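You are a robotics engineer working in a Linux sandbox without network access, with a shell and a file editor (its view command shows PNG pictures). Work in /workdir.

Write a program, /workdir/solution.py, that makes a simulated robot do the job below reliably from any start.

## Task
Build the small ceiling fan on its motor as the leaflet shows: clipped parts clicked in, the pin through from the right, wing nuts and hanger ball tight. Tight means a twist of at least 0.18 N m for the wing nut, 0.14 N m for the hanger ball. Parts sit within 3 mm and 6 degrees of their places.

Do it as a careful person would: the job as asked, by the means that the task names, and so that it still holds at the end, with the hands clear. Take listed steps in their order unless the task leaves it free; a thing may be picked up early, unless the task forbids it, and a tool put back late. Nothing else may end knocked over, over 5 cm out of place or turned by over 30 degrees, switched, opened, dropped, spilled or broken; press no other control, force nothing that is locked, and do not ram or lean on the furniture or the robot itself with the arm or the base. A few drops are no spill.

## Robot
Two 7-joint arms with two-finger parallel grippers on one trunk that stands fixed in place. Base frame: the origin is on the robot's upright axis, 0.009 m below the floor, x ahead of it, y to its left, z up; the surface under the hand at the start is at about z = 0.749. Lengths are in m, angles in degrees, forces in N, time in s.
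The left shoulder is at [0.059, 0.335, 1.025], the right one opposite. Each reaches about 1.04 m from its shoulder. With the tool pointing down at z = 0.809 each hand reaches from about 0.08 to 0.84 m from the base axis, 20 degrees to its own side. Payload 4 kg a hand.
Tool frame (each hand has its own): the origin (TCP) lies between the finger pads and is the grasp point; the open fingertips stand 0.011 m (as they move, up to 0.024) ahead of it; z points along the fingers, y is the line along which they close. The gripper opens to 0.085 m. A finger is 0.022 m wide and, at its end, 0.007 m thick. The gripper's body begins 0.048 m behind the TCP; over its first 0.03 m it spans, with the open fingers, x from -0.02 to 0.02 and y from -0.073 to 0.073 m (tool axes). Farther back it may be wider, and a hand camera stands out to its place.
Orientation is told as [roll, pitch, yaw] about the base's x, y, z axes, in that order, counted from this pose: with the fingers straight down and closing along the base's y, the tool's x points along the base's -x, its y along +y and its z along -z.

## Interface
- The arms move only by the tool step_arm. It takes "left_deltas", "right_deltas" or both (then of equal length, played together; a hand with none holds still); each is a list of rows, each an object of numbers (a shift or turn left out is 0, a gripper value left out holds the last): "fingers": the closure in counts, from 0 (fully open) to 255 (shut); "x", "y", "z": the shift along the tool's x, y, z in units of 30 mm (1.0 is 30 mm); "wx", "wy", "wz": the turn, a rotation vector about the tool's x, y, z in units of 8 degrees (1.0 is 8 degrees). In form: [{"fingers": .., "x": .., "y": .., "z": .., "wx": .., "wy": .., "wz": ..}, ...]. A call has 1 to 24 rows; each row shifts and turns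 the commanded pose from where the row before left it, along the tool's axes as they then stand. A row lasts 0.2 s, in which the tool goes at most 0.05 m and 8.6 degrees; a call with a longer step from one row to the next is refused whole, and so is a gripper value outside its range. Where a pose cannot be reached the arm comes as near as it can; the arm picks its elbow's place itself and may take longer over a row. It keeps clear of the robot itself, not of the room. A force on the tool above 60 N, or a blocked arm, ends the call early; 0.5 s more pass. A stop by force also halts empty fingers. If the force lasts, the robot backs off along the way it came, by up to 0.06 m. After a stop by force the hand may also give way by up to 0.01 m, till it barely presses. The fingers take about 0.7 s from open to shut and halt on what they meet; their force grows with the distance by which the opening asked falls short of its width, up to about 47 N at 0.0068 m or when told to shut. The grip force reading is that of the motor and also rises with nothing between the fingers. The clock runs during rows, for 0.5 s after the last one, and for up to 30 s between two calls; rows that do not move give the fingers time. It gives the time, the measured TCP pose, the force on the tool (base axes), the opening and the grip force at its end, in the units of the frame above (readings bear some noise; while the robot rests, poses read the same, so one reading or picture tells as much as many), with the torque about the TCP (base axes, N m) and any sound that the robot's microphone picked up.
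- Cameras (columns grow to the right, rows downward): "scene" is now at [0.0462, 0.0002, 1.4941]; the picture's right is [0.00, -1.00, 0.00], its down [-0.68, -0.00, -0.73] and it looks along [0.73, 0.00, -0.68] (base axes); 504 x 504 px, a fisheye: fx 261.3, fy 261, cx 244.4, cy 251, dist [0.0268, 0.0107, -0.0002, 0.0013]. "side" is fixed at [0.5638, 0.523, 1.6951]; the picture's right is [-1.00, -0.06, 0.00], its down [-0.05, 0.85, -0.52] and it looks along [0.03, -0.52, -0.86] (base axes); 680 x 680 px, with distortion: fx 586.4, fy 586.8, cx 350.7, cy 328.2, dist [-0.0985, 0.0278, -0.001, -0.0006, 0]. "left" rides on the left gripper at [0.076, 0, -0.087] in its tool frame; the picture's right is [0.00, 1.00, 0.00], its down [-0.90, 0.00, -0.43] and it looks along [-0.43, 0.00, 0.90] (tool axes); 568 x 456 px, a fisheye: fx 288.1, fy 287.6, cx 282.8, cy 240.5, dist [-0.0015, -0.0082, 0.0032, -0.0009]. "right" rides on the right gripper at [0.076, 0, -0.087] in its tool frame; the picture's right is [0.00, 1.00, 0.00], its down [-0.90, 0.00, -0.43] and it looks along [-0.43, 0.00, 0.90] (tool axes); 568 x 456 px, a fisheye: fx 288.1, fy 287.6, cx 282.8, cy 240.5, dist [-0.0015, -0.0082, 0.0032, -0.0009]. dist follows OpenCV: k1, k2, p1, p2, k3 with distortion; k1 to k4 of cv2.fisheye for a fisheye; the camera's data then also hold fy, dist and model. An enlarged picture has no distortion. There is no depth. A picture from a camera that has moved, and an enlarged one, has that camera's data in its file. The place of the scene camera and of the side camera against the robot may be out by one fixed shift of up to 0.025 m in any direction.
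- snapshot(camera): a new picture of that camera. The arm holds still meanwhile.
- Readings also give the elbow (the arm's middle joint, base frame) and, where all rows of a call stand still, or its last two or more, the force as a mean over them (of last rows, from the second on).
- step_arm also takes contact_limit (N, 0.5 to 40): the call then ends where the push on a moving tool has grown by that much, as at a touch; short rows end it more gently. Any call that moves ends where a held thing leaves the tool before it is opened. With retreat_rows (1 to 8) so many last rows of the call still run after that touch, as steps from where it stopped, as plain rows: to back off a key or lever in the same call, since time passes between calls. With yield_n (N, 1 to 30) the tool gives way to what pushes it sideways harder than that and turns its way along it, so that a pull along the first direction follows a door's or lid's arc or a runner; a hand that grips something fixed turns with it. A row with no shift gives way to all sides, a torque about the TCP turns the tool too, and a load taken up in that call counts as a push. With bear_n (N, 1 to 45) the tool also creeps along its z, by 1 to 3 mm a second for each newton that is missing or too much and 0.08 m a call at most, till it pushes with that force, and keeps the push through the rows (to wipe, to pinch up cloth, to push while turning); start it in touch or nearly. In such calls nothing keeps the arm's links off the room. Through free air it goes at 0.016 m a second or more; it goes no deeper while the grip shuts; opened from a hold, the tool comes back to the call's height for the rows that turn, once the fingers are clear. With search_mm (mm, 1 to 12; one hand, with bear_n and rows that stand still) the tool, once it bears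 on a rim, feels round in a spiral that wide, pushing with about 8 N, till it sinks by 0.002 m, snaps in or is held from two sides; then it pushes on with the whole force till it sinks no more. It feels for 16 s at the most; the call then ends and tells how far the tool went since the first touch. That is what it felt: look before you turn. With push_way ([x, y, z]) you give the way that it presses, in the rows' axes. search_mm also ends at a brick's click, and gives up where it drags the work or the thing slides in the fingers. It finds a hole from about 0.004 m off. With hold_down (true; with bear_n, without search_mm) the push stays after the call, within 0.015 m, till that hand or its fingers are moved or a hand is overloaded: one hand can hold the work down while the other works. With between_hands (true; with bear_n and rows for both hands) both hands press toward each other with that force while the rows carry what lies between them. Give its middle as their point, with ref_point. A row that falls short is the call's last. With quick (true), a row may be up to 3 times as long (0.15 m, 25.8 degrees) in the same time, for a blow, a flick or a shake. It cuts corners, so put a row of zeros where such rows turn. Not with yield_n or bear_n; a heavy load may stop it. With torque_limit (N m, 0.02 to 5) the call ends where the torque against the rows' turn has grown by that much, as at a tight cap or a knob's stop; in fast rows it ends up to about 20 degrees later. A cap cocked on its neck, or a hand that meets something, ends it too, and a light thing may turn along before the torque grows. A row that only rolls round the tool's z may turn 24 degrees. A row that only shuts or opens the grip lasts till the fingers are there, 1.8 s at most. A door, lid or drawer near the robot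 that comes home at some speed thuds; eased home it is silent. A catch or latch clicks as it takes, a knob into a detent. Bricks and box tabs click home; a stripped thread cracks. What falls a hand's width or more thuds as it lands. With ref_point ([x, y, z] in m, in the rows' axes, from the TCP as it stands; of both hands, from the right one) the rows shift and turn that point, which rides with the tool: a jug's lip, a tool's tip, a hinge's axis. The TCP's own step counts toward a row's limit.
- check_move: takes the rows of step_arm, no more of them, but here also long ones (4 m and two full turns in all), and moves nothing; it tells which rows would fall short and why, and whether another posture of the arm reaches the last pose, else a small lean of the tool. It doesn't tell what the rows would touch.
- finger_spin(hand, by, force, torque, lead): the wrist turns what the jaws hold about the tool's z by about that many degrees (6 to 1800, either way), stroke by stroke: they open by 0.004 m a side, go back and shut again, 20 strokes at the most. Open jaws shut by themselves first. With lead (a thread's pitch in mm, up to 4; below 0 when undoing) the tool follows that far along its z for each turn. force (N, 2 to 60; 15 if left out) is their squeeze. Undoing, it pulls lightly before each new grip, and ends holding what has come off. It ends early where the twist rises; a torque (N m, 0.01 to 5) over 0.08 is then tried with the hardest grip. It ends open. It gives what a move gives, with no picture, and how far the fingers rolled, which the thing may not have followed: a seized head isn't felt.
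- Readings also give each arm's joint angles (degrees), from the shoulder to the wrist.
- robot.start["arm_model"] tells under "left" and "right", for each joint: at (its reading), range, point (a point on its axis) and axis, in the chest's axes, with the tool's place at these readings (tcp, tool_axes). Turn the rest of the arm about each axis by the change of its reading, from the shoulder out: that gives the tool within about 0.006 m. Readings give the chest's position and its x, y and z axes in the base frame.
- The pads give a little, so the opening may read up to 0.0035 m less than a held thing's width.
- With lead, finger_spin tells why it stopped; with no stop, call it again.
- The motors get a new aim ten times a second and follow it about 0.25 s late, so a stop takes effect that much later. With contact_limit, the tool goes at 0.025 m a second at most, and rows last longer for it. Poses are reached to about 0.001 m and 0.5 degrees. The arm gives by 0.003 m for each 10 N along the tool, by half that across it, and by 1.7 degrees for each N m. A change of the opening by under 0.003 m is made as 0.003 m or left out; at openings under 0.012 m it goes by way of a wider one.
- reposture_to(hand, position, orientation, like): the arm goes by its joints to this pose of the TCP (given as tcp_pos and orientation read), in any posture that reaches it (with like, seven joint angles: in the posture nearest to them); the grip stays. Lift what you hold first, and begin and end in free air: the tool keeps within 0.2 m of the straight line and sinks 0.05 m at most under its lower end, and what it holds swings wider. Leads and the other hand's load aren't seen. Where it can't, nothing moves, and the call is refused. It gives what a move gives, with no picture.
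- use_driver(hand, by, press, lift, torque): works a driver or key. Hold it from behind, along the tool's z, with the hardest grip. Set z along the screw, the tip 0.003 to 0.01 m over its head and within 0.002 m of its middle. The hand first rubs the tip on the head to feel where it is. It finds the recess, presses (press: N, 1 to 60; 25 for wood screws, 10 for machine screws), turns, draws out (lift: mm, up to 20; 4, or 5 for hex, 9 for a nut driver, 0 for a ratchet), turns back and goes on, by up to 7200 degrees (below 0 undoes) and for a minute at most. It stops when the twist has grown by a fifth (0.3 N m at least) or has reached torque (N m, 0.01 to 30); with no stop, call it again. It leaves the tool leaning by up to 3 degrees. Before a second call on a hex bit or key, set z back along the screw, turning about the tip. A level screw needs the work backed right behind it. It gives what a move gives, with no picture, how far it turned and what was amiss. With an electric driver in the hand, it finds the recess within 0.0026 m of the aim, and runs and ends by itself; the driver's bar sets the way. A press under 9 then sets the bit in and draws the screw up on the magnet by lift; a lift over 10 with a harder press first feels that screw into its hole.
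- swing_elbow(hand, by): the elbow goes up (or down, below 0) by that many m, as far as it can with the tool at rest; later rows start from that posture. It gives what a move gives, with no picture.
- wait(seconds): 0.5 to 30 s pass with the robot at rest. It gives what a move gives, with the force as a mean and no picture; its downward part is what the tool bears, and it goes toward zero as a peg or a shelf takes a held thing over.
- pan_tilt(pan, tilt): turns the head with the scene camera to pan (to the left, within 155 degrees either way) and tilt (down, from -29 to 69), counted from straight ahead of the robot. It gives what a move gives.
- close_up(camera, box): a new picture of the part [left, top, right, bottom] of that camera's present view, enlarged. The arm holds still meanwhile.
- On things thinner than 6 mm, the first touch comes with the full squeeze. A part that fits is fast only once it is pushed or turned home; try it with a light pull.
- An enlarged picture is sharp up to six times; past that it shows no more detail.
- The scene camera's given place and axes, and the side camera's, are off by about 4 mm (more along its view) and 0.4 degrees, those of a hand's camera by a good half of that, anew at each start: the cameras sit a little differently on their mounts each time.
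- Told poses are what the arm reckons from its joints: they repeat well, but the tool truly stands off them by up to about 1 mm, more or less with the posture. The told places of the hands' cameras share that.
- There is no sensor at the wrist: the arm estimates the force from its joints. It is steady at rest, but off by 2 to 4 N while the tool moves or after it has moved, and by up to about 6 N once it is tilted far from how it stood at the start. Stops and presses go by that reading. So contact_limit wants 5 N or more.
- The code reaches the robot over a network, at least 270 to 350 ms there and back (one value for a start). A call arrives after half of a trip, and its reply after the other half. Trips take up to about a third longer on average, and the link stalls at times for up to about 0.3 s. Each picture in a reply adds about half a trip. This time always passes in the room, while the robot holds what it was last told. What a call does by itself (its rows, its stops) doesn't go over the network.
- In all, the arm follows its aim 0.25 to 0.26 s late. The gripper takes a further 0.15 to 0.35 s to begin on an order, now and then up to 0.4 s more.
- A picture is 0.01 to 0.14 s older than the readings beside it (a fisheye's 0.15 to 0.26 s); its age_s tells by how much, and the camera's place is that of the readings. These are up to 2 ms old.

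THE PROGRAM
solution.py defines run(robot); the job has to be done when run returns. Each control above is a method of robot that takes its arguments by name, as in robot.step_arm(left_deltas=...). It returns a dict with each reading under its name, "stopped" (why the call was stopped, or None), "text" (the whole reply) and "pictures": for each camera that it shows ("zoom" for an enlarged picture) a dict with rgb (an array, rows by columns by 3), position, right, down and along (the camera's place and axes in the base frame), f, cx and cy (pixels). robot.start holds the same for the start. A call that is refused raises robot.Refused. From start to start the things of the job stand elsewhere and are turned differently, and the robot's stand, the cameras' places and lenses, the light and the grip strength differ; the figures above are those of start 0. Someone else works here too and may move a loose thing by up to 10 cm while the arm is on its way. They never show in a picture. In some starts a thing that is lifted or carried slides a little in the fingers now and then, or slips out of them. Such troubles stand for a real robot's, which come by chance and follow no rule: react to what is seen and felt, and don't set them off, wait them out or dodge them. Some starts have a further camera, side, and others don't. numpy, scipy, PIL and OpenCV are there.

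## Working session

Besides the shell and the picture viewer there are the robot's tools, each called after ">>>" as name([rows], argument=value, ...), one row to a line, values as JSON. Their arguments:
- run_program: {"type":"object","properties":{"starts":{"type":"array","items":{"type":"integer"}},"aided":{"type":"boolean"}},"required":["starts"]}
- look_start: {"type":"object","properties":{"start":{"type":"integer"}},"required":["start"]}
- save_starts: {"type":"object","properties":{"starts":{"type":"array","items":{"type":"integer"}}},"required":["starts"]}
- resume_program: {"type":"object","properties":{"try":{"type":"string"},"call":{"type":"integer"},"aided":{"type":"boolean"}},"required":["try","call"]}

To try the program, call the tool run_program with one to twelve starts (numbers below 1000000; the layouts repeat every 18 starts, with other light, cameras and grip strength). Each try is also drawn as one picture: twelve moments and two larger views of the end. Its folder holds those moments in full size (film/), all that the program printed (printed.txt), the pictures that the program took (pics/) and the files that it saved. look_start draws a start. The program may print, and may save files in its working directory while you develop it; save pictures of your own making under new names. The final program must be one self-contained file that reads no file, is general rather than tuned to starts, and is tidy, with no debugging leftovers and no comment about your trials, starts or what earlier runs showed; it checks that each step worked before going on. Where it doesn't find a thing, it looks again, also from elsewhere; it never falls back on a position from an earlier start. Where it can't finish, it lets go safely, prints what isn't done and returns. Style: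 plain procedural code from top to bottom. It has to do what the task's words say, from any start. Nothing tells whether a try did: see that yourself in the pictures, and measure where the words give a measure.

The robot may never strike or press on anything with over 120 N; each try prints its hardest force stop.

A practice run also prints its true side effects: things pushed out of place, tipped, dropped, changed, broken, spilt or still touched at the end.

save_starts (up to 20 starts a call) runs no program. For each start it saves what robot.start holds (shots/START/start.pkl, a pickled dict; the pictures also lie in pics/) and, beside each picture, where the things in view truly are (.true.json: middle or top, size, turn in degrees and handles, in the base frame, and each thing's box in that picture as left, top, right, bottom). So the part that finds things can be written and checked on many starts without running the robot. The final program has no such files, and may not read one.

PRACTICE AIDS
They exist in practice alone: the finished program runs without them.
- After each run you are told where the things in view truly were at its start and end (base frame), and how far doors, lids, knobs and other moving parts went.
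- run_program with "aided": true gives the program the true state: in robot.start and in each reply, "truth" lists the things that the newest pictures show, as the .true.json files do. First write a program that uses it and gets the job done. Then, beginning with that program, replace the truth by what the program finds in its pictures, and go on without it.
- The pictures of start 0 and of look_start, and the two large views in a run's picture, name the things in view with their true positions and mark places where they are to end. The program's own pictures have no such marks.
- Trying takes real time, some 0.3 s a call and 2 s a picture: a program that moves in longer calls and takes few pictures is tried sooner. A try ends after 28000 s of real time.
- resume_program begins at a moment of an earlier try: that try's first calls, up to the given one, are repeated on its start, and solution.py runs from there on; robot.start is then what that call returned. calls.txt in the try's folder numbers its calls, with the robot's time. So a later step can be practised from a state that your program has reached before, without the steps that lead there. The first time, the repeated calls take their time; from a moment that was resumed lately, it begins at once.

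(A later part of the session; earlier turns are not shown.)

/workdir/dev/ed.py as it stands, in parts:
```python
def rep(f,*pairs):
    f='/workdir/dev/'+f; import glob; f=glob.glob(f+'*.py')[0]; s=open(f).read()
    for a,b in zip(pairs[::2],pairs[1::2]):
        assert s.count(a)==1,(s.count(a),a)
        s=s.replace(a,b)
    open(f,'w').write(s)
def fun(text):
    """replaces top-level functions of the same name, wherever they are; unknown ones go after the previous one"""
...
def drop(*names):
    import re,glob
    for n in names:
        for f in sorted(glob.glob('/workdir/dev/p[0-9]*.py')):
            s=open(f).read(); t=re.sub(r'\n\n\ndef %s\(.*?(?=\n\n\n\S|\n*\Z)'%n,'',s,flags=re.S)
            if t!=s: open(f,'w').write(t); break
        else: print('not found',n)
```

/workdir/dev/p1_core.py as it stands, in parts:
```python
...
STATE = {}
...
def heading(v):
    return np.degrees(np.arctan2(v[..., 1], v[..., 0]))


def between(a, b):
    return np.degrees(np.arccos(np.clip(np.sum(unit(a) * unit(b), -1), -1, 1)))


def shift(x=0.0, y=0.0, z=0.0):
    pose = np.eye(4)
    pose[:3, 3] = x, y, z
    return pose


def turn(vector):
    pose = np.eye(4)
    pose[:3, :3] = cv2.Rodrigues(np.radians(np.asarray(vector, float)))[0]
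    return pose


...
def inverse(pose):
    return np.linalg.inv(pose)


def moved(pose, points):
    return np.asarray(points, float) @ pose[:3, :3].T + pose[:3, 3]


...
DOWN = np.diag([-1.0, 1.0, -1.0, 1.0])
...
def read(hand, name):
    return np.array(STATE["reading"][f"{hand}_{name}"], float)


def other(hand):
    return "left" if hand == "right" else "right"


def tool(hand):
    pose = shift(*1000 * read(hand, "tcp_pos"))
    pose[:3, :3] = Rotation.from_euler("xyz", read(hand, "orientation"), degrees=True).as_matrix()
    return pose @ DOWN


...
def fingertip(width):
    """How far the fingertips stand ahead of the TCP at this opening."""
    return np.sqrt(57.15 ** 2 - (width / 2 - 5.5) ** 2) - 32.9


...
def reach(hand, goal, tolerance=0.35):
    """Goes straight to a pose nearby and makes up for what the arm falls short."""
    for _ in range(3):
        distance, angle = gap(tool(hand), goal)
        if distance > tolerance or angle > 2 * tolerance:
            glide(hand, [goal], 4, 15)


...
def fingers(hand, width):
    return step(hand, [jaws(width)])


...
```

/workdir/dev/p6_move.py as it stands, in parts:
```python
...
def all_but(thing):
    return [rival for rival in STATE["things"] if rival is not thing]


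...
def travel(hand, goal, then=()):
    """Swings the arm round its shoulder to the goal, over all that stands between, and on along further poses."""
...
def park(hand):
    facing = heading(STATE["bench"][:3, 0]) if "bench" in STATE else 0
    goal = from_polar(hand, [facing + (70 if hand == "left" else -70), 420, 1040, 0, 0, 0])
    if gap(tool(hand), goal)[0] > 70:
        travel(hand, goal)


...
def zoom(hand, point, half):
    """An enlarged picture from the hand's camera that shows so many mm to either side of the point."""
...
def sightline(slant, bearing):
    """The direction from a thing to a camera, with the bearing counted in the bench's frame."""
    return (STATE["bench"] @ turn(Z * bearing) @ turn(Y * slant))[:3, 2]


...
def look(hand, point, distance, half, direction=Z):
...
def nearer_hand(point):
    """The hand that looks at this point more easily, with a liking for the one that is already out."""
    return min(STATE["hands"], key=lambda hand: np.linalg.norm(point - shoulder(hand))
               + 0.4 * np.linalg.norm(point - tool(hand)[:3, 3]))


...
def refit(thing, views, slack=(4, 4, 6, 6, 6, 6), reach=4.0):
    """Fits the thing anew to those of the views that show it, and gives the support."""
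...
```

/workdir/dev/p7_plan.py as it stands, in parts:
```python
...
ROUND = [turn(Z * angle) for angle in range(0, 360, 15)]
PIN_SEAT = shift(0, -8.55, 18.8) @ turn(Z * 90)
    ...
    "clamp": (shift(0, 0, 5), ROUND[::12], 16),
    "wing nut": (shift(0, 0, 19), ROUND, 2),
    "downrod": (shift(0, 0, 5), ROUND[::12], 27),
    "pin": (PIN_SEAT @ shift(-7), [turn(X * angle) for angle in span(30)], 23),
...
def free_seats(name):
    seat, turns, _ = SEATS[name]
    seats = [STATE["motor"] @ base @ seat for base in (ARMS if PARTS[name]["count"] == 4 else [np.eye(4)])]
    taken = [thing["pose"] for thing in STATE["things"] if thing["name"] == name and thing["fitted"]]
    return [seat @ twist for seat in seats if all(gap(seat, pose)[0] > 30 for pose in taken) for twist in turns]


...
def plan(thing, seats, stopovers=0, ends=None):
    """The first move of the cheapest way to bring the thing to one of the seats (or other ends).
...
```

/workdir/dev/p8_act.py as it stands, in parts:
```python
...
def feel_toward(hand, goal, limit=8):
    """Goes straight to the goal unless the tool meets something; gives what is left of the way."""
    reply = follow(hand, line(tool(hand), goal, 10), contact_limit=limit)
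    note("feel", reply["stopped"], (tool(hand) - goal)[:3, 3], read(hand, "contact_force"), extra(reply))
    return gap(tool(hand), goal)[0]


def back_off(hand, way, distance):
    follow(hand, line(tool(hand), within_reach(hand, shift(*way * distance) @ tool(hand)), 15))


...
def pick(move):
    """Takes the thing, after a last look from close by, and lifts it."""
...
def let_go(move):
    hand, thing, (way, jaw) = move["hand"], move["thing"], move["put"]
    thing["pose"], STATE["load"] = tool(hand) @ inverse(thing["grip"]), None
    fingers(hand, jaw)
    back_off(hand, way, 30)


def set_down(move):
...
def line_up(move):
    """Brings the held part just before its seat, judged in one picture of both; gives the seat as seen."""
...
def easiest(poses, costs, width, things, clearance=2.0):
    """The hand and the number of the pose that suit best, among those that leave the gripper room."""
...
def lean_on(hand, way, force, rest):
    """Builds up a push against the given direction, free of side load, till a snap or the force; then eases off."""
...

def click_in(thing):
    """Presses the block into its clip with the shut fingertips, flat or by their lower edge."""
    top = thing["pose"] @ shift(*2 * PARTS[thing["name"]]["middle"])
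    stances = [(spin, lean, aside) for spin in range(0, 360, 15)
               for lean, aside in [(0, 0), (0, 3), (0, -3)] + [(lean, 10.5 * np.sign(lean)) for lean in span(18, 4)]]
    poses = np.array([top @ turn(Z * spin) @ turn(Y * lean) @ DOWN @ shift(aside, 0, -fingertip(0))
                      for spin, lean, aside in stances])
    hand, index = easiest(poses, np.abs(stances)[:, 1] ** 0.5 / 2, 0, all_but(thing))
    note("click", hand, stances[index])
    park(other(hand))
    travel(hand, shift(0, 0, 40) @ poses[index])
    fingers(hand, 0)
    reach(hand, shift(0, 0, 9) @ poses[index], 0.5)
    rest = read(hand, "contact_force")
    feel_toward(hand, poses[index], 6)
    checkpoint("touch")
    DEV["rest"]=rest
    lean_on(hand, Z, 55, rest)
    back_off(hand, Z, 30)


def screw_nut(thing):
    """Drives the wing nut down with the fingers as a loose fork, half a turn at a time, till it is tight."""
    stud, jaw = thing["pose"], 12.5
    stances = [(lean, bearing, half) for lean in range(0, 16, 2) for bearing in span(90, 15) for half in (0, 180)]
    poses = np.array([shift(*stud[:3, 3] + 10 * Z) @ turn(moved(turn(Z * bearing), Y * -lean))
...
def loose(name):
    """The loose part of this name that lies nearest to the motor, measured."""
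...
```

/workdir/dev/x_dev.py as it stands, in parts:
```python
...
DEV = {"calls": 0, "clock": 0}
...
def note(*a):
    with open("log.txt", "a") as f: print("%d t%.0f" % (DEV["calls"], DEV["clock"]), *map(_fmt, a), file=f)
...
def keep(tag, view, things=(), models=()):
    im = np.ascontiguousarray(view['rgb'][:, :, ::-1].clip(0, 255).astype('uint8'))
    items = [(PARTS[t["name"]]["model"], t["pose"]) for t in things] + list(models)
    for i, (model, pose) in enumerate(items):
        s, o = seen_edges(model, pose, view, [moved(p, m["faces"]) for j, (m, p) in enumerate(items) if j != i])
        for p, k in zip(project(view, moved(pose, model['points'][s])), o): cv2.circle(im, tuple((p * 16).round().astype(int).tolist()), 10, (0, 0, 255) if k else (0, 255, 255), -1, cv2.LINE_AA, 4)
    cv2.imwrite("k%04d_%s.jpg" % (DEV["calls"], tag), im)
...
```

```bash
cd /workdir/dev && cat x_dev.py dv.py ed.py build.sh; cat ../L ../K; ls; cat t_plan.py; ls ../runs 2>/dev/null | tail -30; ls ..
```

```text
import pickle, time, glob, traceback, os
np.set_printoptions(suppress=True, precision=2, linewidth=250)
DEV = {"calls": 0, "clock": 0}
def _fmt(a):
    if isinstance(a, (float, np.floating)): return "%.2f" % a
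    if isinstance(a, (tuple, list)): return "(" + " ".join(_fmt(x) for x in a) + ")"
    if isinstance(a, dict): return "{" + " ".join(f"{k}:{_fmt(v)}" for k, v in a.items()) + "}"
    return str(a)
def note(*a):
    with open("log.txt", "a") as f: print("%d t%.0f" % (DEV["calls"], DEV["clock"]), *map(_fmt, a), file=f)
def extra(r): return {k: r[k] for k in r if k not in STATE['start'] and k not in ('truth', 'pictures', 'stopped') and 'joints allow' not in k and 'mean force' not in k and 'stops so far' not in k and 'stopped in' not in k}
_call = call
def call(name, **arguments):
    DEV["calls"] += 1
    r = _call(name, **arguments)
    DEV["clock"] = r.get("clock", DEV["clock"]); DEV["last"] = name
    if r.get("stopped") and "contact_limit" not in arguments: note("STOPPED", name, r["stopped"])
    if "truth" in r: DEV["truth"] = r["truth"]
    for k in r:
        if "sound" in k or "heard" in k: note("SOUND", k, r[k])
    return r
def keep(tag, view, things=(), models=()):
    im = np.ascontiguousarray(view['rgb'][:, :, ::-1].clip(0, 255).astype('uint8'))
    items = [(PARTS[t["name"]]["model"], t["pose"]) for t in things] + list(models)
    for i, (model, pose) in enumerate(items):
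        s, o = seen_edges(model, pose, view, [moved(p, m["faces"]) for j, (m, p) in enumerate(items) if j != i])
        for p, k in zip(project(view, moved(pose, model['points'][s])), o): cv2.circle(im, tuple((p * 16).round().astype(int).tolist()), 10, (0, 0, 255) if k else (0, 255, 255), -1, cv2.LINE_AA, 4)
    cv2.imwrite("k%04d_%s.jpg" % (DEV["calls"], tag), im)
def checkpoint(tag, move=None):
    if DEV["last"] == "close_up": call("wait", seconds=0.5)
    if move: DEV["move"] = move
    note("== CHECKPOINT", tag)
    state = {k: v for k, v in STATE.items() if k != "robot"}
    state["start"] = state["start"] | {"pictures": {k: v | {"rgb": np.broadcast_to(0, v["rgb"].shape[:2] + (0,))} for k, v in state["start"]["pictures"].items()}}
    pickle.dump((state, DEV), open("ck_%d_%.1f.pkl" % (DEV["calls"], DEV["clock"]), "wb"))
def show(h, r, tag=''): note(tag, r['stopped'], tool(h)[:3, 3], read(h, 'contact_force'), read(h, 'torque'), 'w%.1f' % opening(h), extra(r))
def which():
    for f in glob.glob('/workdir/shots/*/start.pkl'):
        if np.allclose(pickle.load(open(f,'rb'))['right_tcp_pos'], STATE['start']['right_tcp_pos'], atol=3e-4): return int(f.split('/')[-2])
_run = run
def run(robot):
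    t0 = time.time()
    try:
        if "arm_model" in robot.start and robot.start["clock"] < 1: _run(robot)
        else:
            best = None
            for f in sorted(glob.glob("/workdir/runs/*/ck_*.pkl")):
                dt = abs(float(f[:-4].split("_")[-1]) - robot.start["clock"])
                if dt < 3:
                    state, dev = pickle.load(open(f, "rb"))
                    e = dt + sum(1000 * np.abs(np.array(state["reading"][h + "_tcp_pos"]) - robot.start[h + "_tcp_pos"]).sum() for h in HANDS)
                    if best is None or e <= best[0]: best = (e, f, state, dev)
            STATE.update(best[2], robot=robot, reading=robot.start); DEV.update(best[3]); note("resumed", best[0], best[1])
            globals().get("experiment", assemble)()
    except BaseException:
        note(traceback.format_exc())
    note("real time", time.time() - t0, "cpu", time.process_time())
import sys,glob,pickle,time
for f in sorted(glob.glob('/workdir/dev/p[0-9]*.py')): exec(compile(open(f).read(),f,'exec'))
np.set_printoptions(suppress=True,precision=2,linewidth=200)
def overlay(view,items,size=None,blockers=()):
    im=np.ascontiguousarray(view['rgb'][:,:,::-1].clip(0,255).astype('uint8'))
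    for model,pose in items:
        s,o=seen_edges(model,pose,view,blockers)
        for p,k in zip(project(view,moved(pose,model['points'][s])),o): cv2.circle(im,tuple((p*16).round().astype(int).tolist()),12,(0,0,255) if k else (0,255,255),-1,cv2.LINE_AA,4)
    return cv2.resize(im,(size,size),interpolation=cv2.INTER_AREA) if size else im
def sheet(ims,cols,name='/workdir/my/a.png'):
    ims=list(ims)+[ims[0]*0]*(-len(ims)%cols); cv2.imwrite(name,np.vstack([np.hstack(ims[i:i+cols]) for i in range(0,len(ims),cols)]))
def desc(T): return '%s tilt %.1f yaw %.1f'%(T[:3,3],between(T[:3,2],Z),heading(T[:3,0]))
def fit_dims(make,dims,groups,spreads=(1.0,.6,.4,.25,.2,.15),vs=0.3,prior=2.0):
    """groups: list of [pose, views, slack(, blockers)]; per-view shifts allowed (sigma vs)."""
    dims=np.array(dims,float); nd=len(dims); nv=sum(len(g[1]) for g in groups); n=nd+6*len(groups)+3*nv; x=np.zeros(n)
    K=np.diag(1/np.r_[np.full(nd,prior),np.concatenate([np.r_[g[2][:3],np.radians(g[2][3:])] for g in groups]),np.full(3*nv,vs)]**2)
    for sp in np.repeat(spreads,3):
        m=make(*dims); D=[]
        for i in range(nd):
            for e in (1e-3,-1e-3,2e-4,-2e-4):
                q=make(*(dims+e*np.eye(nd)[i]))['points']
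                if q.shape==m['points'].shape and abs(q-m['points']).max()<.05: D.append((q-m['points'])/e); break
            else: D.append(m['points']*0)
        D=np.array(D); A=K.copy(); b=-K@x; k=0; sc=[]
        for gi,g in enumerate(groups):
            for v in g[1]:
                o=nd+6*len(groups)+3*k; k+=1; T=shift(*x[o:o+3])@g[0]; bl=g[3] if len(g)>3 else ()
                e=find_edges(m,T,v,2.5*sp,bl)
                if not e: continue
                s,_=seen_edges(m,T,v,bl); er,w,sl,P=edge_errors(e,T,sp); J=np.zeros((len(er),n)); sc.append(w.mean())
                J[:,:nd]=np.einsum('dni,ni->nd',D[:,s],sl@T[:3,:3]); J[:,nd+6*gi:nd+6*gi+6]=np.c_[sl,np.cross(P-T[:3,3],sl)]; J[:,o:o+3]=sl
                W=J.T*w/(.3+2*sp)**2; A+=W@J; b+=W@er
        d=np.linalg.solve(A,b); x+=d; dims+=d[:nd]
        for gi,g in enumerate(groups):
            q=d[nd+6*gi:nd+6*gi+6]; g[0]=g[0].copy(); g[0][:3,:3]=turn(np.degrees(q[3:]))[:3,:3]@g[0][:3,:3]; g[0][:3,3]+=q[:3]
    print('dims',dims,'score %.2f'%np.mean(sc),'shift rms %.2f'%x[-3*nv:].std(),desc(groups[0][0]))
    return make(*dims),dims
def load(n):
    D=pickle.load(open(glob.glob('/workdir/runs/0[01][09]_start%d/data.pkl'%n)[0],'rb'))
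    return D
def fl(v): return v|{'rgb':v['rgb'].astype(np.float32)}
def pic(v,size=None):
    im=np.ascontiguousarray(v['rgb'][:,:,::-1].clip(0,255).astype('uint8'))
    return cv2.resize(im,(size,size),interpolation=cv2.INTER_AREA) if size else im
SETS=[0,1,2,3,4,5,6,8,10,12,14,17]
def prep(v):
    v=fl(v); v['camera']=v.get('hand','scene')
    v['gripper']=[moved(v['tool'],np.concatenate([box(a,b,s*c,s*d,e,f) for a,b,c,d,e,f in gripper_boxes(v['opening'])[:5] for s in (1,-1)]))] if 'tool' in v else []
    return v
def setup(n):
    D=load(n); STATE['bench tone']={}; STATE['motor']=D['M']['right']; STATE['bench']=STATE['motor']@shift(0,0,-53)
    for h in HANDS: colour_masks(prep(D['cal'][h][0]))
    return D
TN={'small blade':'blade','blade clamp':'clamp','short downrod':'downrod','clevis pin':'pin','yoke cover':'yoke cover','ceiling canopy':'canopy','wing nut':'wing nut'}
def check(things,truth):
    out=[]
    for t in things:
        c=[1000*np.array(q['centre'])-middle_of(t['name'],t['pose']) for q in truth if TN.get(q['name'])==t['name']]
        e=min(np.linalg.norm(x[:2]) for x in c) if c else -1
        out.append('%s %.2f/%.0f%s'%(t['name'].split()[-1],t['merit'],e,'!!!' if e>10 else ''))
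    print(len(things),' '.join(out))
def why(t,place,ways=None):
    name=t['name']; H=PARTS[name]['grips']; P=place@H['pose']; pts=np.concatenate([obstacles(all_but(t)),cloud_of(name,place)]); R=[]; cnt=[0,0,0]
    for i,p in enumerate(P):
        l=lift_off_bench(p,H['width'][i]); lean=between(p[:3,2],-Z)
        if l>1.5 or lean>68: continue
        cnt[0]+=1; st=[float(strain(h,p)) for h in HANDS]
        if min(st)==np.inf: continue
        cnt[1]+=1; p=shift(0,0,l)@p; q=pts[np.linalg.norm(pts-p[:3,3],axis=1)<250]; a=best_access(q,p,H['span'][i],ways or [Z,-p[:3,2]])
        loc=moved(inverse(p),q); loc[:,1]=abs(loc[:,1]); B=gripper_boxes(H['span'][i]+7); hit=np.all((loc[:,None]>B[:,0::2]-.3)&(loc[:,None]<B[:,1::2]+.3),2)
        R.append((round(a[0],1),round(lean),np.round(st,1).tolist(),np.flatnonzero(hit.any(0)).tolist(),moved(inverse(STATE['bench']),q[hit.any(1)][:1]).round().tolist()))
    print('  why',name,desc(inverse(STATE['bench'])@place),cnt,sum(r[0]<99 for r in R),[str(r).replace('np.float64','') for r in sorted(R)[:3]])
import json
def runview(run,k,C=np.eye(4),hand='right'):
    f=sorted(glob.glob('/workdir/runs/%s*/pics/*zoom.png'%run))[k] if isinstance(k,int) else glob.glob('/workdir/runs/%s*/pics/%s_zoom.png'%(run,k))[0]
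    j=json.load(open(f[:-3]+'json')); j={a:np.array(b) if isinstance(b,list) else b for a,b in j.items()}
    return view_of(j|{'rgb':cv2.imread(f)[:,:,::-1]},C)|{'camera':hand}
def ck(run,call=None):
    fs=sorted(glob.glob('/workdir/runs/%s*/ck_%s_*.pkl'%(run,call or '*')),key=lambda f:int(f.split('_')[-2])); s,d=pickle.load(open(fs[-1],'rb')); STATE.update(s); return d
def note(*a): print(*a)
def keep(*a): pass
def rep(f,*pairs):
    f='/workdir/dev/'+f; import glob; f=glob.glob(f+'*.py')[0]; s=open(f).read()
    for a,b in zip(pairs[::2],pairs[1::2]):
        assert s.count(a)==1,(s.count(a),a)
        s=s.replace(a,b)
    open(f,'w').write(s)
def fun(text):
    """replaces top-level functions of the same name, wherever they are; unknown ones go after the previous one"""
    import re,glob
    prev=None
    for body in re.split(r'\n\n\n(?=def )',text.strip('\n')):
        name=re.match(r'def (\w+)',body).group(1)
        def find(n):
            for f in sorted(glob.glob('/workdir/dev/p[0-9]*.py')):
                s=open(f).read(); m=re.search(r'^def %s\(.*?(?=\n\n\n\S|\n*\Z)'%n,s,re.S|re.M)
                if m: return f,s,m
        r=find(name)
        if r: f,s,m=r; s=s[:m.start()]+body+s[m.end():]
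        else: f,s,m=find(prev); s=s[:m.end()]+'\n\n\n'+body+s[m.end():]
        open(f,'w').write(s); prev=name
def drop(*names):
    import re,glob
    for n in names:
        for f in sorted(glob.glob('/workdir/dev/p[0-9]*.py')):
            s=open(f).read(); t=re.sub(r'\n\n\ndef %s\(.*?(?=\n\n\n\S|\n*\Z)'%n,'',s,flags=re.S)
            if t!=s: open(f,'w').write(t); break
        else: print('not found',n)
#!/bin/bash
cd /workdir/dev; cat p[0-9]*.py "$@" > ../solution.py; python3 -m py_compile ../solution.py
#!/bin/bash
# L [run-prefix] : log of a run (default the newest)
d=$(ls -d /workdir/runs/${1}* | tail -1); cat $d/log.txt $d/printed.txt | sed "s,stopped in row [0-9]* (.* hand): the force on the tool changed.*as far along as the tool got,TOUCH," | sed "s,the torque grew by the amount asked,TORQUE,; s,; the commanded pose is now the measured one,,; s,stopped in row,row," | cut -c1-${W:-330}
#!/bin/bash
# K run-prefix cols size patterns... : sheet of kept pictures
d=$(ls -d /workdir/runs/${1}* | tail -1); c=$2; s=$3; shift 3; cd $d; python3 /workdir/dev/sheet.py /workdir/my/a.png $c $s $(for p in "$@"; do ls k$p*.jpg; done)
b0.py
build.sh
dv.py
e1.py
e2.py
e3.py
ed.py
g.py
lib0.py
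m1.py
p1_core.py
p2_shapes.py
p3_models.py
p4_fit.py
p5_see.py
p6_move.py
p7_plan.py
p8_act.py
sheet.py
t_plan.py
t_survey.py
u.py
x_dev.py
x_util.py
exec(open('/workdir/dev/dv.py').read())
def note(*a): print(*a)
for n in (map(int,sys.argv[1:]) if sys.argv[1:] else SETS):
    D=setup(n); th,STATE['leaflet']=pickle.load(open('/workdir/my/things%d.pkl'%n,'rb'))
    STATE.update(start=pickle.load(open('/workdir/shots/%d/start.pkl'%n,'rb')),hands=HANDS,random=np.random.default_rng(0),load=None)
    th=[t for t in th if t['name']!='downrod']+[dict(name='downrod',pose=STATE['bench']@ROD_STAND)]
    STATE['things']=th; vs=[prep(v) for v in D['survey']]+[prep(v) for c in D['close'] for v in c[1]]
    for t in th:
        t.update(fitted=False,sure=False)
        if t['name']!='downrod': refit(t,vs)
    out=[]; T=time.time()
    for name in SEATS:
        for t in sorted([t for t in th if t['name']==name],key=lambda t:gap(t['pose'],STATE['motor'])[0]):
            t0=time.time(); S=free_seats(name); m=plan(t,S); c0=m['cost']
            if c0>9: m=plan(t,S,300)
            out.append('%s %.0f'%(name.split()[-1],c0)+('>%.0f'%m['cost'] if c0>9 else '')+('%s%d'%(m['hand'][0],m['legs']) if 'hand' in m else '!!!')+(' (%.0fs)'%(time.time()-t0) if time.time()-t0>3 else ''))
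            if m['cost']>25: why(t,t['pose']); why(t,S[len(S)//2],[way_out(name)])
            t['fitted']=True; t['pose']=m['place'] if m.get('final') else S[0]
    print(n,', '.join(out),'%.0fs'%(time.time()-T))
010_start1
010_start10
010_start11
010_start12
010_start14
010_start17
010_start2
010_start3
010_start4
010_start5
010_start6
010_start8
011_start2
012_start2
013_start2
014_start2
015_start2
016_start2
017_start0
017_start17
017_start2
017_start3
017_start4
017_start6
018_start4
019_start4
020_start4
021_start0
022_start4
023_start4
K
L
__pycache__
dev
my
pics
runs
shots
solution.py
start0
```

View /workdir/start0/pics/000_side.png

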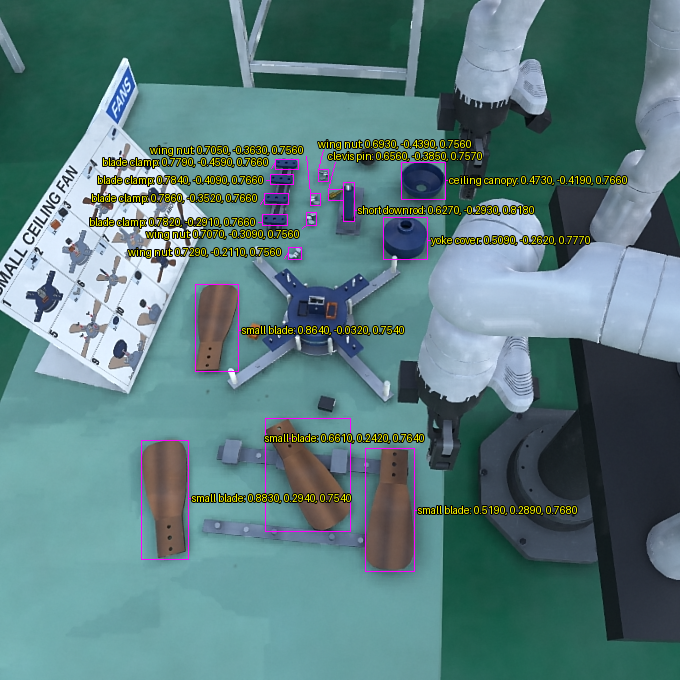

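```bash
cd /workdir && cat dev/e3.py; W=250 ./L 017_start3 | tail -40
```

```text
_step=step
def step(h,rows,**k):
    if "torque_limit" in k:
        DEV["n"]=DEV.get("n",0)+1
        if DEV["n"]>=12:
            for i in range(20):
                r=_step(h,[{"wz":1.275},{},{}])
                T,w=read(h,"torque")[2],opening(h)
                if i%2 or DEV["n"]>12:
                    call("close_up",camera=h,box=[200,150,360,310])
                    note(DEV["n"],i,"T",T,"w",w,"F",read(h,"finger_force"),"fork",heading(tool(h)[:3,0])%180,[q["yaw"]%180 for q in DEV["truth"] if q["name"]=="wing nut" and q["centre"][2]>0.8],r["stopped"])
                if T>0.9: raise Failed("enough")
            return r
    return _step(h,rows,**k)
def experiment():
    move=DEV["move"]; h=move["hand"]; thing=move["thing"]; M=STATE["motor"]
    let_go(move)
    screw_nut(thing)
160 t316 shut 44.00 44.00 49.2
163 t319 load 0.57 [ 0.26 -0.33  0.18] [-0.23  0.64 -0.14]
164 t321 == CHECKPOINT picked pin
167 t326 feel None [-0.51  0.51 -0.65] [-0.3  0.   0.3] {}
171 t331 set down 0.04 (1.62 0.89)
172 t333 == CHECKPOINT set down pin
181 t346 inspect pin 1.03 0.49 [-8.01  1.79 -1.08] low -0.37
181 t346 plan pin {hand:right cost:4.64 legs:1 take:([0. 0. 1.] 26.60) put:([-0.1 -1.  -0. ] 26.60)}
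186 t357 pick pin right lean 11.47 support 0.61 shift [-0.41 -0.17  0.04]
189 t361 feel None [-0.25  0.33 -0.19] [-0.1  0.   0.2] {}
190 t363 shut 12.90 12.60 50.0
193 t365 load 0.55 [ 0.43 -0.31  0.08] [ 0.09 -1.22  0.05]
194 t368 == CHECKPOINT picked pin
199 t378 load 0.56 [-0.32  0.19 -0.21] [-0.04  0.06 -0.13]
199 t378 motor 0.58 [-0.3  -0.34 -0.09]
200 t380 == CHECKPOINT lined up pin
201 t382 feel None [-0.37  0.47  0.49] [-0.7  0.1 -0.7] {}
201 t382 AT [ -0.59 -13.48  19.22] lean 18.70 [ 11.3  50.3  11.2  71.2 -31.8  59.4 -83.5]
203 t384 load 0.20 [0.02 0.06 0.02] [-0.   -0.4   0.03]
203 t384 Traceback (most recent call last):
  File "solution.py", line 1459, in run
    if "arm_model" in robot.start and robot.start["clock"] < 1: _run(robot)
                                                                ~~~~^^^^^^^
  File "solution.py", line 1413, in run
    assemble()
    ~~~~~~~~^^
  File "solution.py", line 1497, in assemble
    fit_part(name); checkpoint("fitted "+name)
    ~~~~~~~~^^^^^^
  File "solution.py", line 1375, in fit_part
    mount(move)
    ~~~~~^^^^^^
  File "solution.py", line 1486, in mount
    view=zoom(h,pinch_point(tool(h),20),45); measure_load(h,view); note("AT",z())
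                                             ~~~~~~~~~~~~^^^^^^^^
  File "solution.py", line 1272, in measure_load
    raise Failed(f"the {thing['name']} has slipped")
<run_path>.Failed: the pin has slipped

203 t384 real time 281.44 cpu 36.42
```

```bash
cd /workdir/dev && cat > /tmp/e.py <<'EOF'
from ed import *
fun('''
def click_in(thing):
    pass


def push_home(thing, face, leans, force):
    """Presses on the middle of a face (a pose with z out of it) with the shut fingertips, flat or by an edge."""
    way = face[:3, 2]
    stances = [(spin, lean, 10.5 * np.sign(lean) if lean else aside)
               for spin in range(0, 360, 15) for lean in leans for aside in ((0,) if lean else (0, 3, -3))]
    poses = np.array([face @ turn(Z * spin) @ turn(Y * lean) @ DOWN @ shift(aside, 0, -fingertip(0))
                      for spin, lean, aside in stances])
    costs = between(poses[:, :3, 2], -Z) ** 0.5 / 2
    hand, index = easiest(poses, costs, 0, all_but(thing))
    note("push", hand, stances[index], between(poses[index, :3, 2], -Z))
    park(other(hand))
    fingers(hand, 0)
    travel(hand, shift(*way * 14 + Z * 30) @ poses[index])
    reach(hand, shift(*way * 14) @ poses[index], 0.5)
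    rest = read(hand, "contact_force")
    feel_toward(hand, poses[index], 6)
    lean_on(hand, way, force, rest)
    back_off(hand, way, 8)
    back_off(hand, Z, 25)
''')
drop('click_in')
rep('p7', '"wing nut": (shift(0, 0, 19), ROUND, 2)', '"wing nut": (shift(0, 0, 16), ROUND, 5)', '(shift(0, 0, 5), ROUND[::12], 27)', '(shift(), ROUND[::12], 32)')
EOF
PYTHONPATH=. python3 /tmp/e.py
cat > e3.py <<'EOF'
def rel(p): 
    q=inverse(STATE["motor"])@p; return q[:3,3], between(q[:3,2],Z), heading(q[:3,2])
def truth(names):
    note([(q["name"], moved(inverse(STATE["motor"]),1000*np.array(q["centre"])), {k:v for k,v in q.items() if k in ("yaw","tilt","size")}) for q in DEV["truth"] if any(n in q["name"] for n in names)])
def twolooks(things,point,half):
    h=nearer_hand(point)
    vs=[look(h,point,260,half,sightline(45,b)) for b in (180,-100)]
    for t in things:
        s=refit(t,vs,(3,3,6,3,3,3),6); s=refit(t,vs,(3,3,6,3,3,3),2); note("seen",t["name"],s,rel(t["pose"]))
    keep("la",vs[0],things);keep("lb",vs[1],things); truth(["rod","pin","cover","canopy"])
def by(name): return [t for t in STATE["things"] if t["name"]==name][0]
def experiment():
    move=DEV["move"]; h=move["hand"]; thing=move["thing"]; M=STATE["motor"]
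    feel_toward(h, move["seat"]@shift(-2)@thing["grip"])
    let_go(move)
    STATE["heard"]=""
    push_home(thing, M@PIN_SEAT@shift(-14)@turn(Y*-90), [s*l for s in (1,-1) for l in range(45,80,5)], 12)
    thing["pose"]=M@PIN_SEAT; thing["fitted"]=True
    rod=by("downrod"); rod["pose"]=M.copy()
    twolooks([thing,rod],moved(M,60*Z),80)
    for name in ("yoke cover","canopy","hanger ball"):
        for _ in range(3):
            t,seats=loose(name),free_seats(name)
            move=plan(t,seats)
            if move["cost"]>9: move=plan(t,seats,300)
            note("plan", name, {key: move.get(key) for key in ("hand", "cost", "legs", "take", "put")})
            pick(move)
            if move["final"]: break
            set_down(move)
        h=move["hand"]
        seat=line_up(move)
        if name=="hanger ball": 
            for d in range(0,10,2):
                feel_toward(h,shift(0,0,-d)@seat@t["grip"],6); note(rel(tool(h)@inverse(t["grip"])))
                if STATE["reading"]["stopped"]: break
        else: feel_toward(h,seat@t["grip"])
        note(rel(tool(h)@inverse(t["grip"])))
        let_go(move); t["fitted"]=True
        v=zoom(h,t["pose"][:3,3]+20*Z,80); keep("done",v,[t,rod])
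        twolooks([t,rod],moved(M,70*Z),90)
EOF
./build.sh x_dev.py e3.py
```

```text
(no output)
```

>>> resume_program(try="017_start3", call=200, aided=true)

```text
start 3: the program ran to its end; ended at 656 s after 155 calls; force stops 0; side effects: none; picture: runs/024_start3/film.png
truly, at the start (base frame, m): small blade middle [0.502, 0.152, 0.759], turned -84.0 degrees; blade clamp middle [0.76, -0.393, 0.765], turned -12.0 degrees; small blade middle [0.632, 0.194, 0.766], turned 84.0 degrees; blade clamp middle [0.753, -0.435, 0.765], turned -4.0 degrees; small blade middle [0.722, 0.185, 0.766], turned 84.0 degrees; blade clamp middle [0.75, -0.5, 0.765], turned -9.0 degrees; small blade middle [0.848, 0.2, 0.76], turned 71.0 degrees; blade clamp middle [0.744, -0.563, 0.765], turned -6.0 degrees; short downrod middle [0.605, -0.385, 0.816], turned -96.0 degrees; clevis pin middle [0.671, -0.44, 0.754], turned 117.0 degrees; yoke cover middle [0.513, -0.405, 0.776], turned -102.0 degrees; ceiling canopy middle [0.466, -0.559, 0.765], turned -127.0 degrees; wing nut middle [0.652, -0.303, 0.754], turned -79.0 degrees; wing nut middle [0.679, -0.422, 0.754], turned -66.0 degrees; wing nut middle [0.663, -0.519, 0.757], turned -4.0 degrees; wing nut middle [0.608, -0.546, 0.754], turned -9.0 degrees
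truly, at the end (base frame, m): small blade middle [0.502, 0.152, 0.759], turned -84.0 degrees; blade clamp middle [0.76, -0.393, 0.765], turned -12.0 degrees; small blade middle [0.632, 0.194, 0.766], turned 84.0 degrees; blade clamp middle [0.753, -0.435, 0.765], turned -4.0 degrees; small blade middle [0.722, 0.185, 0.766], turned 84.0 degrees; blade clamp middle [0.75, -0.5, 0.765], turned -9.0 degrees; small blade middle [0.848, 0.2, 0.76], turned 71.0 degrees; blade clamp middle [0.744, -0.563, 0.765], turned -6.0 degrees; short downrod middle [0.664, -0.144, 0.863], turned -95.0 degrees; clevis pin middle [0.664, -0.145, 0.82], turned -96.0 degrees; yoke cover middle [0.664, -0.143, 0.829], turned -88.0 degrees; ceiling canopy middle [0.664, -0.143, 0.874], turned -107.0 degrees; wing nut middle [0.652, -0.303, 0.754], turned -79.0 degrees; wing nut middle [0.68, -0.422, 0.754], turned -65.0 degrees; wing nut middle [0.663, -0.519, 0.757], turned -4.0 degrees; wing nut middle [0.608, -0.546, 0.754], turned -9.0 degrees
```

```bash
cd /workdir && W=400 ./L
```

```text
200 t380 resumed 1.00 /workdir/runs/017_start3/ck_200_380.2.pkl
201 t382 feel None [0.73 0.25 0.29] [-0.7  0.  -0.8] {}
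203 t385 push right (180 -75 -10.50) 15.00
211 t401 feel None [-0.55 -0.53  1.04] [-0.5 -0.8 -0.7] {}
212 t402 press None [ 660.3 -183.3  840.7] [-0.7 -5.3  0.2] [-0.28  0.17  0.14] w0.0 {}
213 t403 press None [ 660.3 -183.1  840.7] [-1.5 -8.4  1.2] [-0.33  0.21  0.16] w0.0 {}
214 t404 press None [ 660.3 -183.   840.8] [  0.  -10.1  -0.3] [-0.38  0.18  0.13] w0.0 {}
215 t405 press None [ 660.3 -182.8  840.9] [ -2.1 -11.7   0. ] [-0.37  0.16  0.15] w0.0 {}
216 t407 eased None [ 660.3 -183.6  840.3] [ 0.4 -1.6 -0.5] [-0.04 -0.04  0.02] w0.0 {}
227 t426 seen pin 0.60 ([-0.43 -8.08 18.97] 0.79 -86.01)
227 t426 seen downrod 0.55 ([-0.2   0.42 -0.21] 0.02 -121.28)
227 t426 ((short downrod [-0.71  0.99 62.29] {size:(0.02 0.02 0.12) yaw:-96.00 tilt:0}) (clevis pin [-0.71  0.99 18.29] {size:(0.04 0.01 0.01) yaw:-96.00 tilt:22}) (yoke cover [-125.11 -273.68  -24.71] {size:(0.09 0.09 0.06) yaw:-102.00 tilt:0}) (ceiling canopy [-156.63 -431.58  -35.71] {size:(0.10 0.10 0.03) yaw:-127.00 tilt:0}))
235 t440 inspect yoke cover 1.02 0.53 [0.07 0.2  0.1 ] low -0.73
235 t440 plan yoke cover {hand:right cost:4.04 legs:1 take:([0. 0. 1.] 48.00) put:([0. 0. 1.] 48.00)}
240 t455 pick yoke cover right lean 30.00 support 0.59 shift [ 0.5  -0.6   0.22]
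244 t461 feel None [-0.09 -0.15 -0.07] [-1.4  0.4 -0.7] {}
245 t463 shut 34.00 34 49.6
248 t465 load 0.60 [-0.52  0.18 -0.54] [ 0.08 -0.08  0.05]
252 t472 load 0.53 [ 0.29 -0.24  0.06] [-0.32 -0.14 -0.19]
252 t472 motor 0.59 [-0.12  1.06  0.14]
256 t482 feel None [0.33 0.1  0.24] [ 0.8  0.7 -1.1] {}
256 t482 ([0.04 1.55 0.33] 0.32 -79.69)
269 t505 seen yoke cover 0.46 ([-0.24  1.47 -0.23] 0.11 -174.46)
269 t505 seen downrod 0.54 ([-0.32  0.55  0.11] 0.07 63.39)
269 t505 ((short downrod [-0.71  0.99 62.29] {size:(0.02 0.02 0.12) yaw:-96.00 tilt:0}) (clevis pin [-0.61 -0.   18.29] {size:(0.04 0.01 0.01) yaw:-96.00 tilt:22}) (yoke cover [-0.8   1.99 28.29] {size:(0.09 0.09 0.06) yaw:-88.00 tilt:0}) (ceiling canopy [-156.63 -431.58  -35.71] {size:(0.10 0.10 0.03) yaw:-127.00 tilt:0}))
277 t520 inspect canopy 1.01 0.52 [0.36 0.26 0.25] low 0.48
277 t520 plan canopy {hand:right cost:3.87 legs:1 take:([0. 0. 1.] 18.00) put:([0. 0. 1.] 18.00)}
282 t531 pick canopy right lean 14.82 support 0.49 shift [-0.44 -0.46 -0.33]
285 t536 feel None [-0.43  0.18 -0.29] [ 1.   0.1 -0.7] {}
286 t538 shut 4.10 4 45.5
289 t541 load 0.61 [-0.51  0.75 -0.03] [ 0.94 -0.1   0.21]
293 t548 load 0.57 [ 0.34 -0.24 -0.08] [-0.21  0.06 -0.02]
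293 t548 motor 0.62 [-0.12  0.78  0.22]
297 t557 feel None [0.24 0.3  0.48] [ 0.1 -0.5  0. ] {}
297 t557 ([-0.05  1.23 56.15] 0.21 -77.54)
310 t579 seen canopy 0.58 ([-0.41  2.12 55.91] 0.05 -116.53)
310 t579 seen downrod 0.48 ([-0.55  0.68 -0.12] 0.89 77.42)
310 t579 ((short downrod [ 0.19  2.09 62.29] {size:(0.02 0.02 0.12) yaw:-96.00 tilt:1}) (clevis pin [-0.61 -0.   19.29] {size:(0.04 0.01 0.01) yaw:-96.00 tilt:22}) (yoke cover [-0.8   1.99 28.29] {size:(0.09 0.09 0.06) yaw:-88.00 tilt:0}) (ceiling canopy [-0.8   1.99 73.29] {size:(0.10 0.10 0.03) yaw:-107.00 tilt:0}))
318 t594 inspect hanger ball 0.97 0.55 [ 0.34 -0.39  0.11] low 0.01
318 t594 plan hanger ball {hand:right cost:3.73 legs:1 take:([0. 0. 1.] 54.00) put:([0. 0. 1.] 54.00)}
323 t603 pick hanger ball right lean 10.00 support 0.60 shift [ 0.06 -0.36  0.02]
327 t609 feel None [0.63 0.64 0.62] [ 0.7  0.5 -0.4] {}
328 t611 shut 40.00 40 49.8
331 t614 load 0.62 [-0.05 -0.08 -0.01] [-0.   -0.07  0.03]
335 t622 load 0.49 [ 0.31 -0.06  0.22] [-0.17 -0.8  -0.04]
335 t622 motor 0.66 [-0.26  0.84 -0.01]
338 t626 feel None [ 0.09  0.04 -0.25] [-0.1 -0.2 -0.3] {}
338 t626 ([ -0.45   0.74 127.72] 0.42 25.14)
339 t628 feel None [ 0.19  0.34 -0.55] [ 0.8 -0.4 -1.3] {}
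339 t628 ([ -0.12   1.35 125.46] 0.34 -109.70)
340 t629 feel None [0.09 0.54 0.65] [ 2.   0.8 -1.3] {}
340 t629 ([ -0.18   1.24 124.64] 0.25 136.35)
341 t630 feel None [-0.31 -0.56 -0.25] [-0.4  0.7 -2.2] {}
341 t630 ([ -0.53   0.48 121.77] 0.47 -104.00)
342 t632 feel None [-0.31 -0.06  0.55] [-0.4  0.6 -1. ] {}
342 t632 ([ -0.86   0.62 120.52] 0.42 25.64)
342 t632 ([ -0.86   0.62 120.52] 0.42 25.64)
355 t655 seen hanger ball 0.58 ([ -0.44   0.44 116.28] 0.08 -71.42)
355 t655 seen downrod 0.49 ([-0.79  0.86 -1.28] 0.29 -61.01)
355 t655 ((short downrod [-0.71  0.99 62.29] {size:(0.02 0.02 0.12) yaw:-95.00 tilt:0}) (clevis pin [-0.61 -0.   19.29] {size:(0.04 0.01 0.01) yaw:-96.00 tilt:22}) (yoke cover [-0.8   1.99 28.29] {size:(0.09 0.09 0.06) yaw:-88.00 tilt:0}) (ceiling canopy [-0.8   1.99 73.29] {size:(0.10 0.10 0.03) yaw:-107.00 tilt:0}))
355 t655 real time 162.68 cpu 8.76
```

```bash
cd /workdir && ./K 024 4 420 0227 0252 0269_la 0293_line 0310_la 0335_line 0346 0355; ls runs/024*/k*
```

```text
runs/024_start3/k0227_la.jpg
runs/024_start3/k0227_lb.jpg
runs/024_start3/k0235_insa.jpg
runs/024_start3/k0235_insb.jpg
runs/024_start3/k0240_pick.jpg
runs/024_start3/k0248_load.jpg
runs/024_start3/k0252_line.jpg
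runs/024_start3/k0252_load.jpg
runs/024_start3/k0260_done.jpg
runs/024_start3/k0269_la.jpg
runs/024_start3/k0269_lb.jpg
runs/024_start3/k0277_insa.jpg
runs/024_start3/k0277_insb.jpg
runs/024_start3/k0282_pick.jpg
runs/024_start3/k0289_load.jpg
runs/024_start3/k0293_line.jpg
runs/024_start3/k0293_load.jpg
runs/024_start3/k0301_done.jpg
runs/024_start3/k0310_la.jpg
runs/024_start3/k0310_lb.jpg
runs/024_start3/k0318_insa.jpg
runs/024_start3/k0318_insb.jpg
runs/024_start3/k0323_pick.jpg
runs/024_start3/k0331_load.jpg
runs/024_start3/k0335_line.jpg
runs/024_start3/k0335_load.jpg
runs/024_start3/k0346_done.jpg
runs/024_start3/k0355_la.jpg
runs/024_start3/k0355_lb.jpg
```

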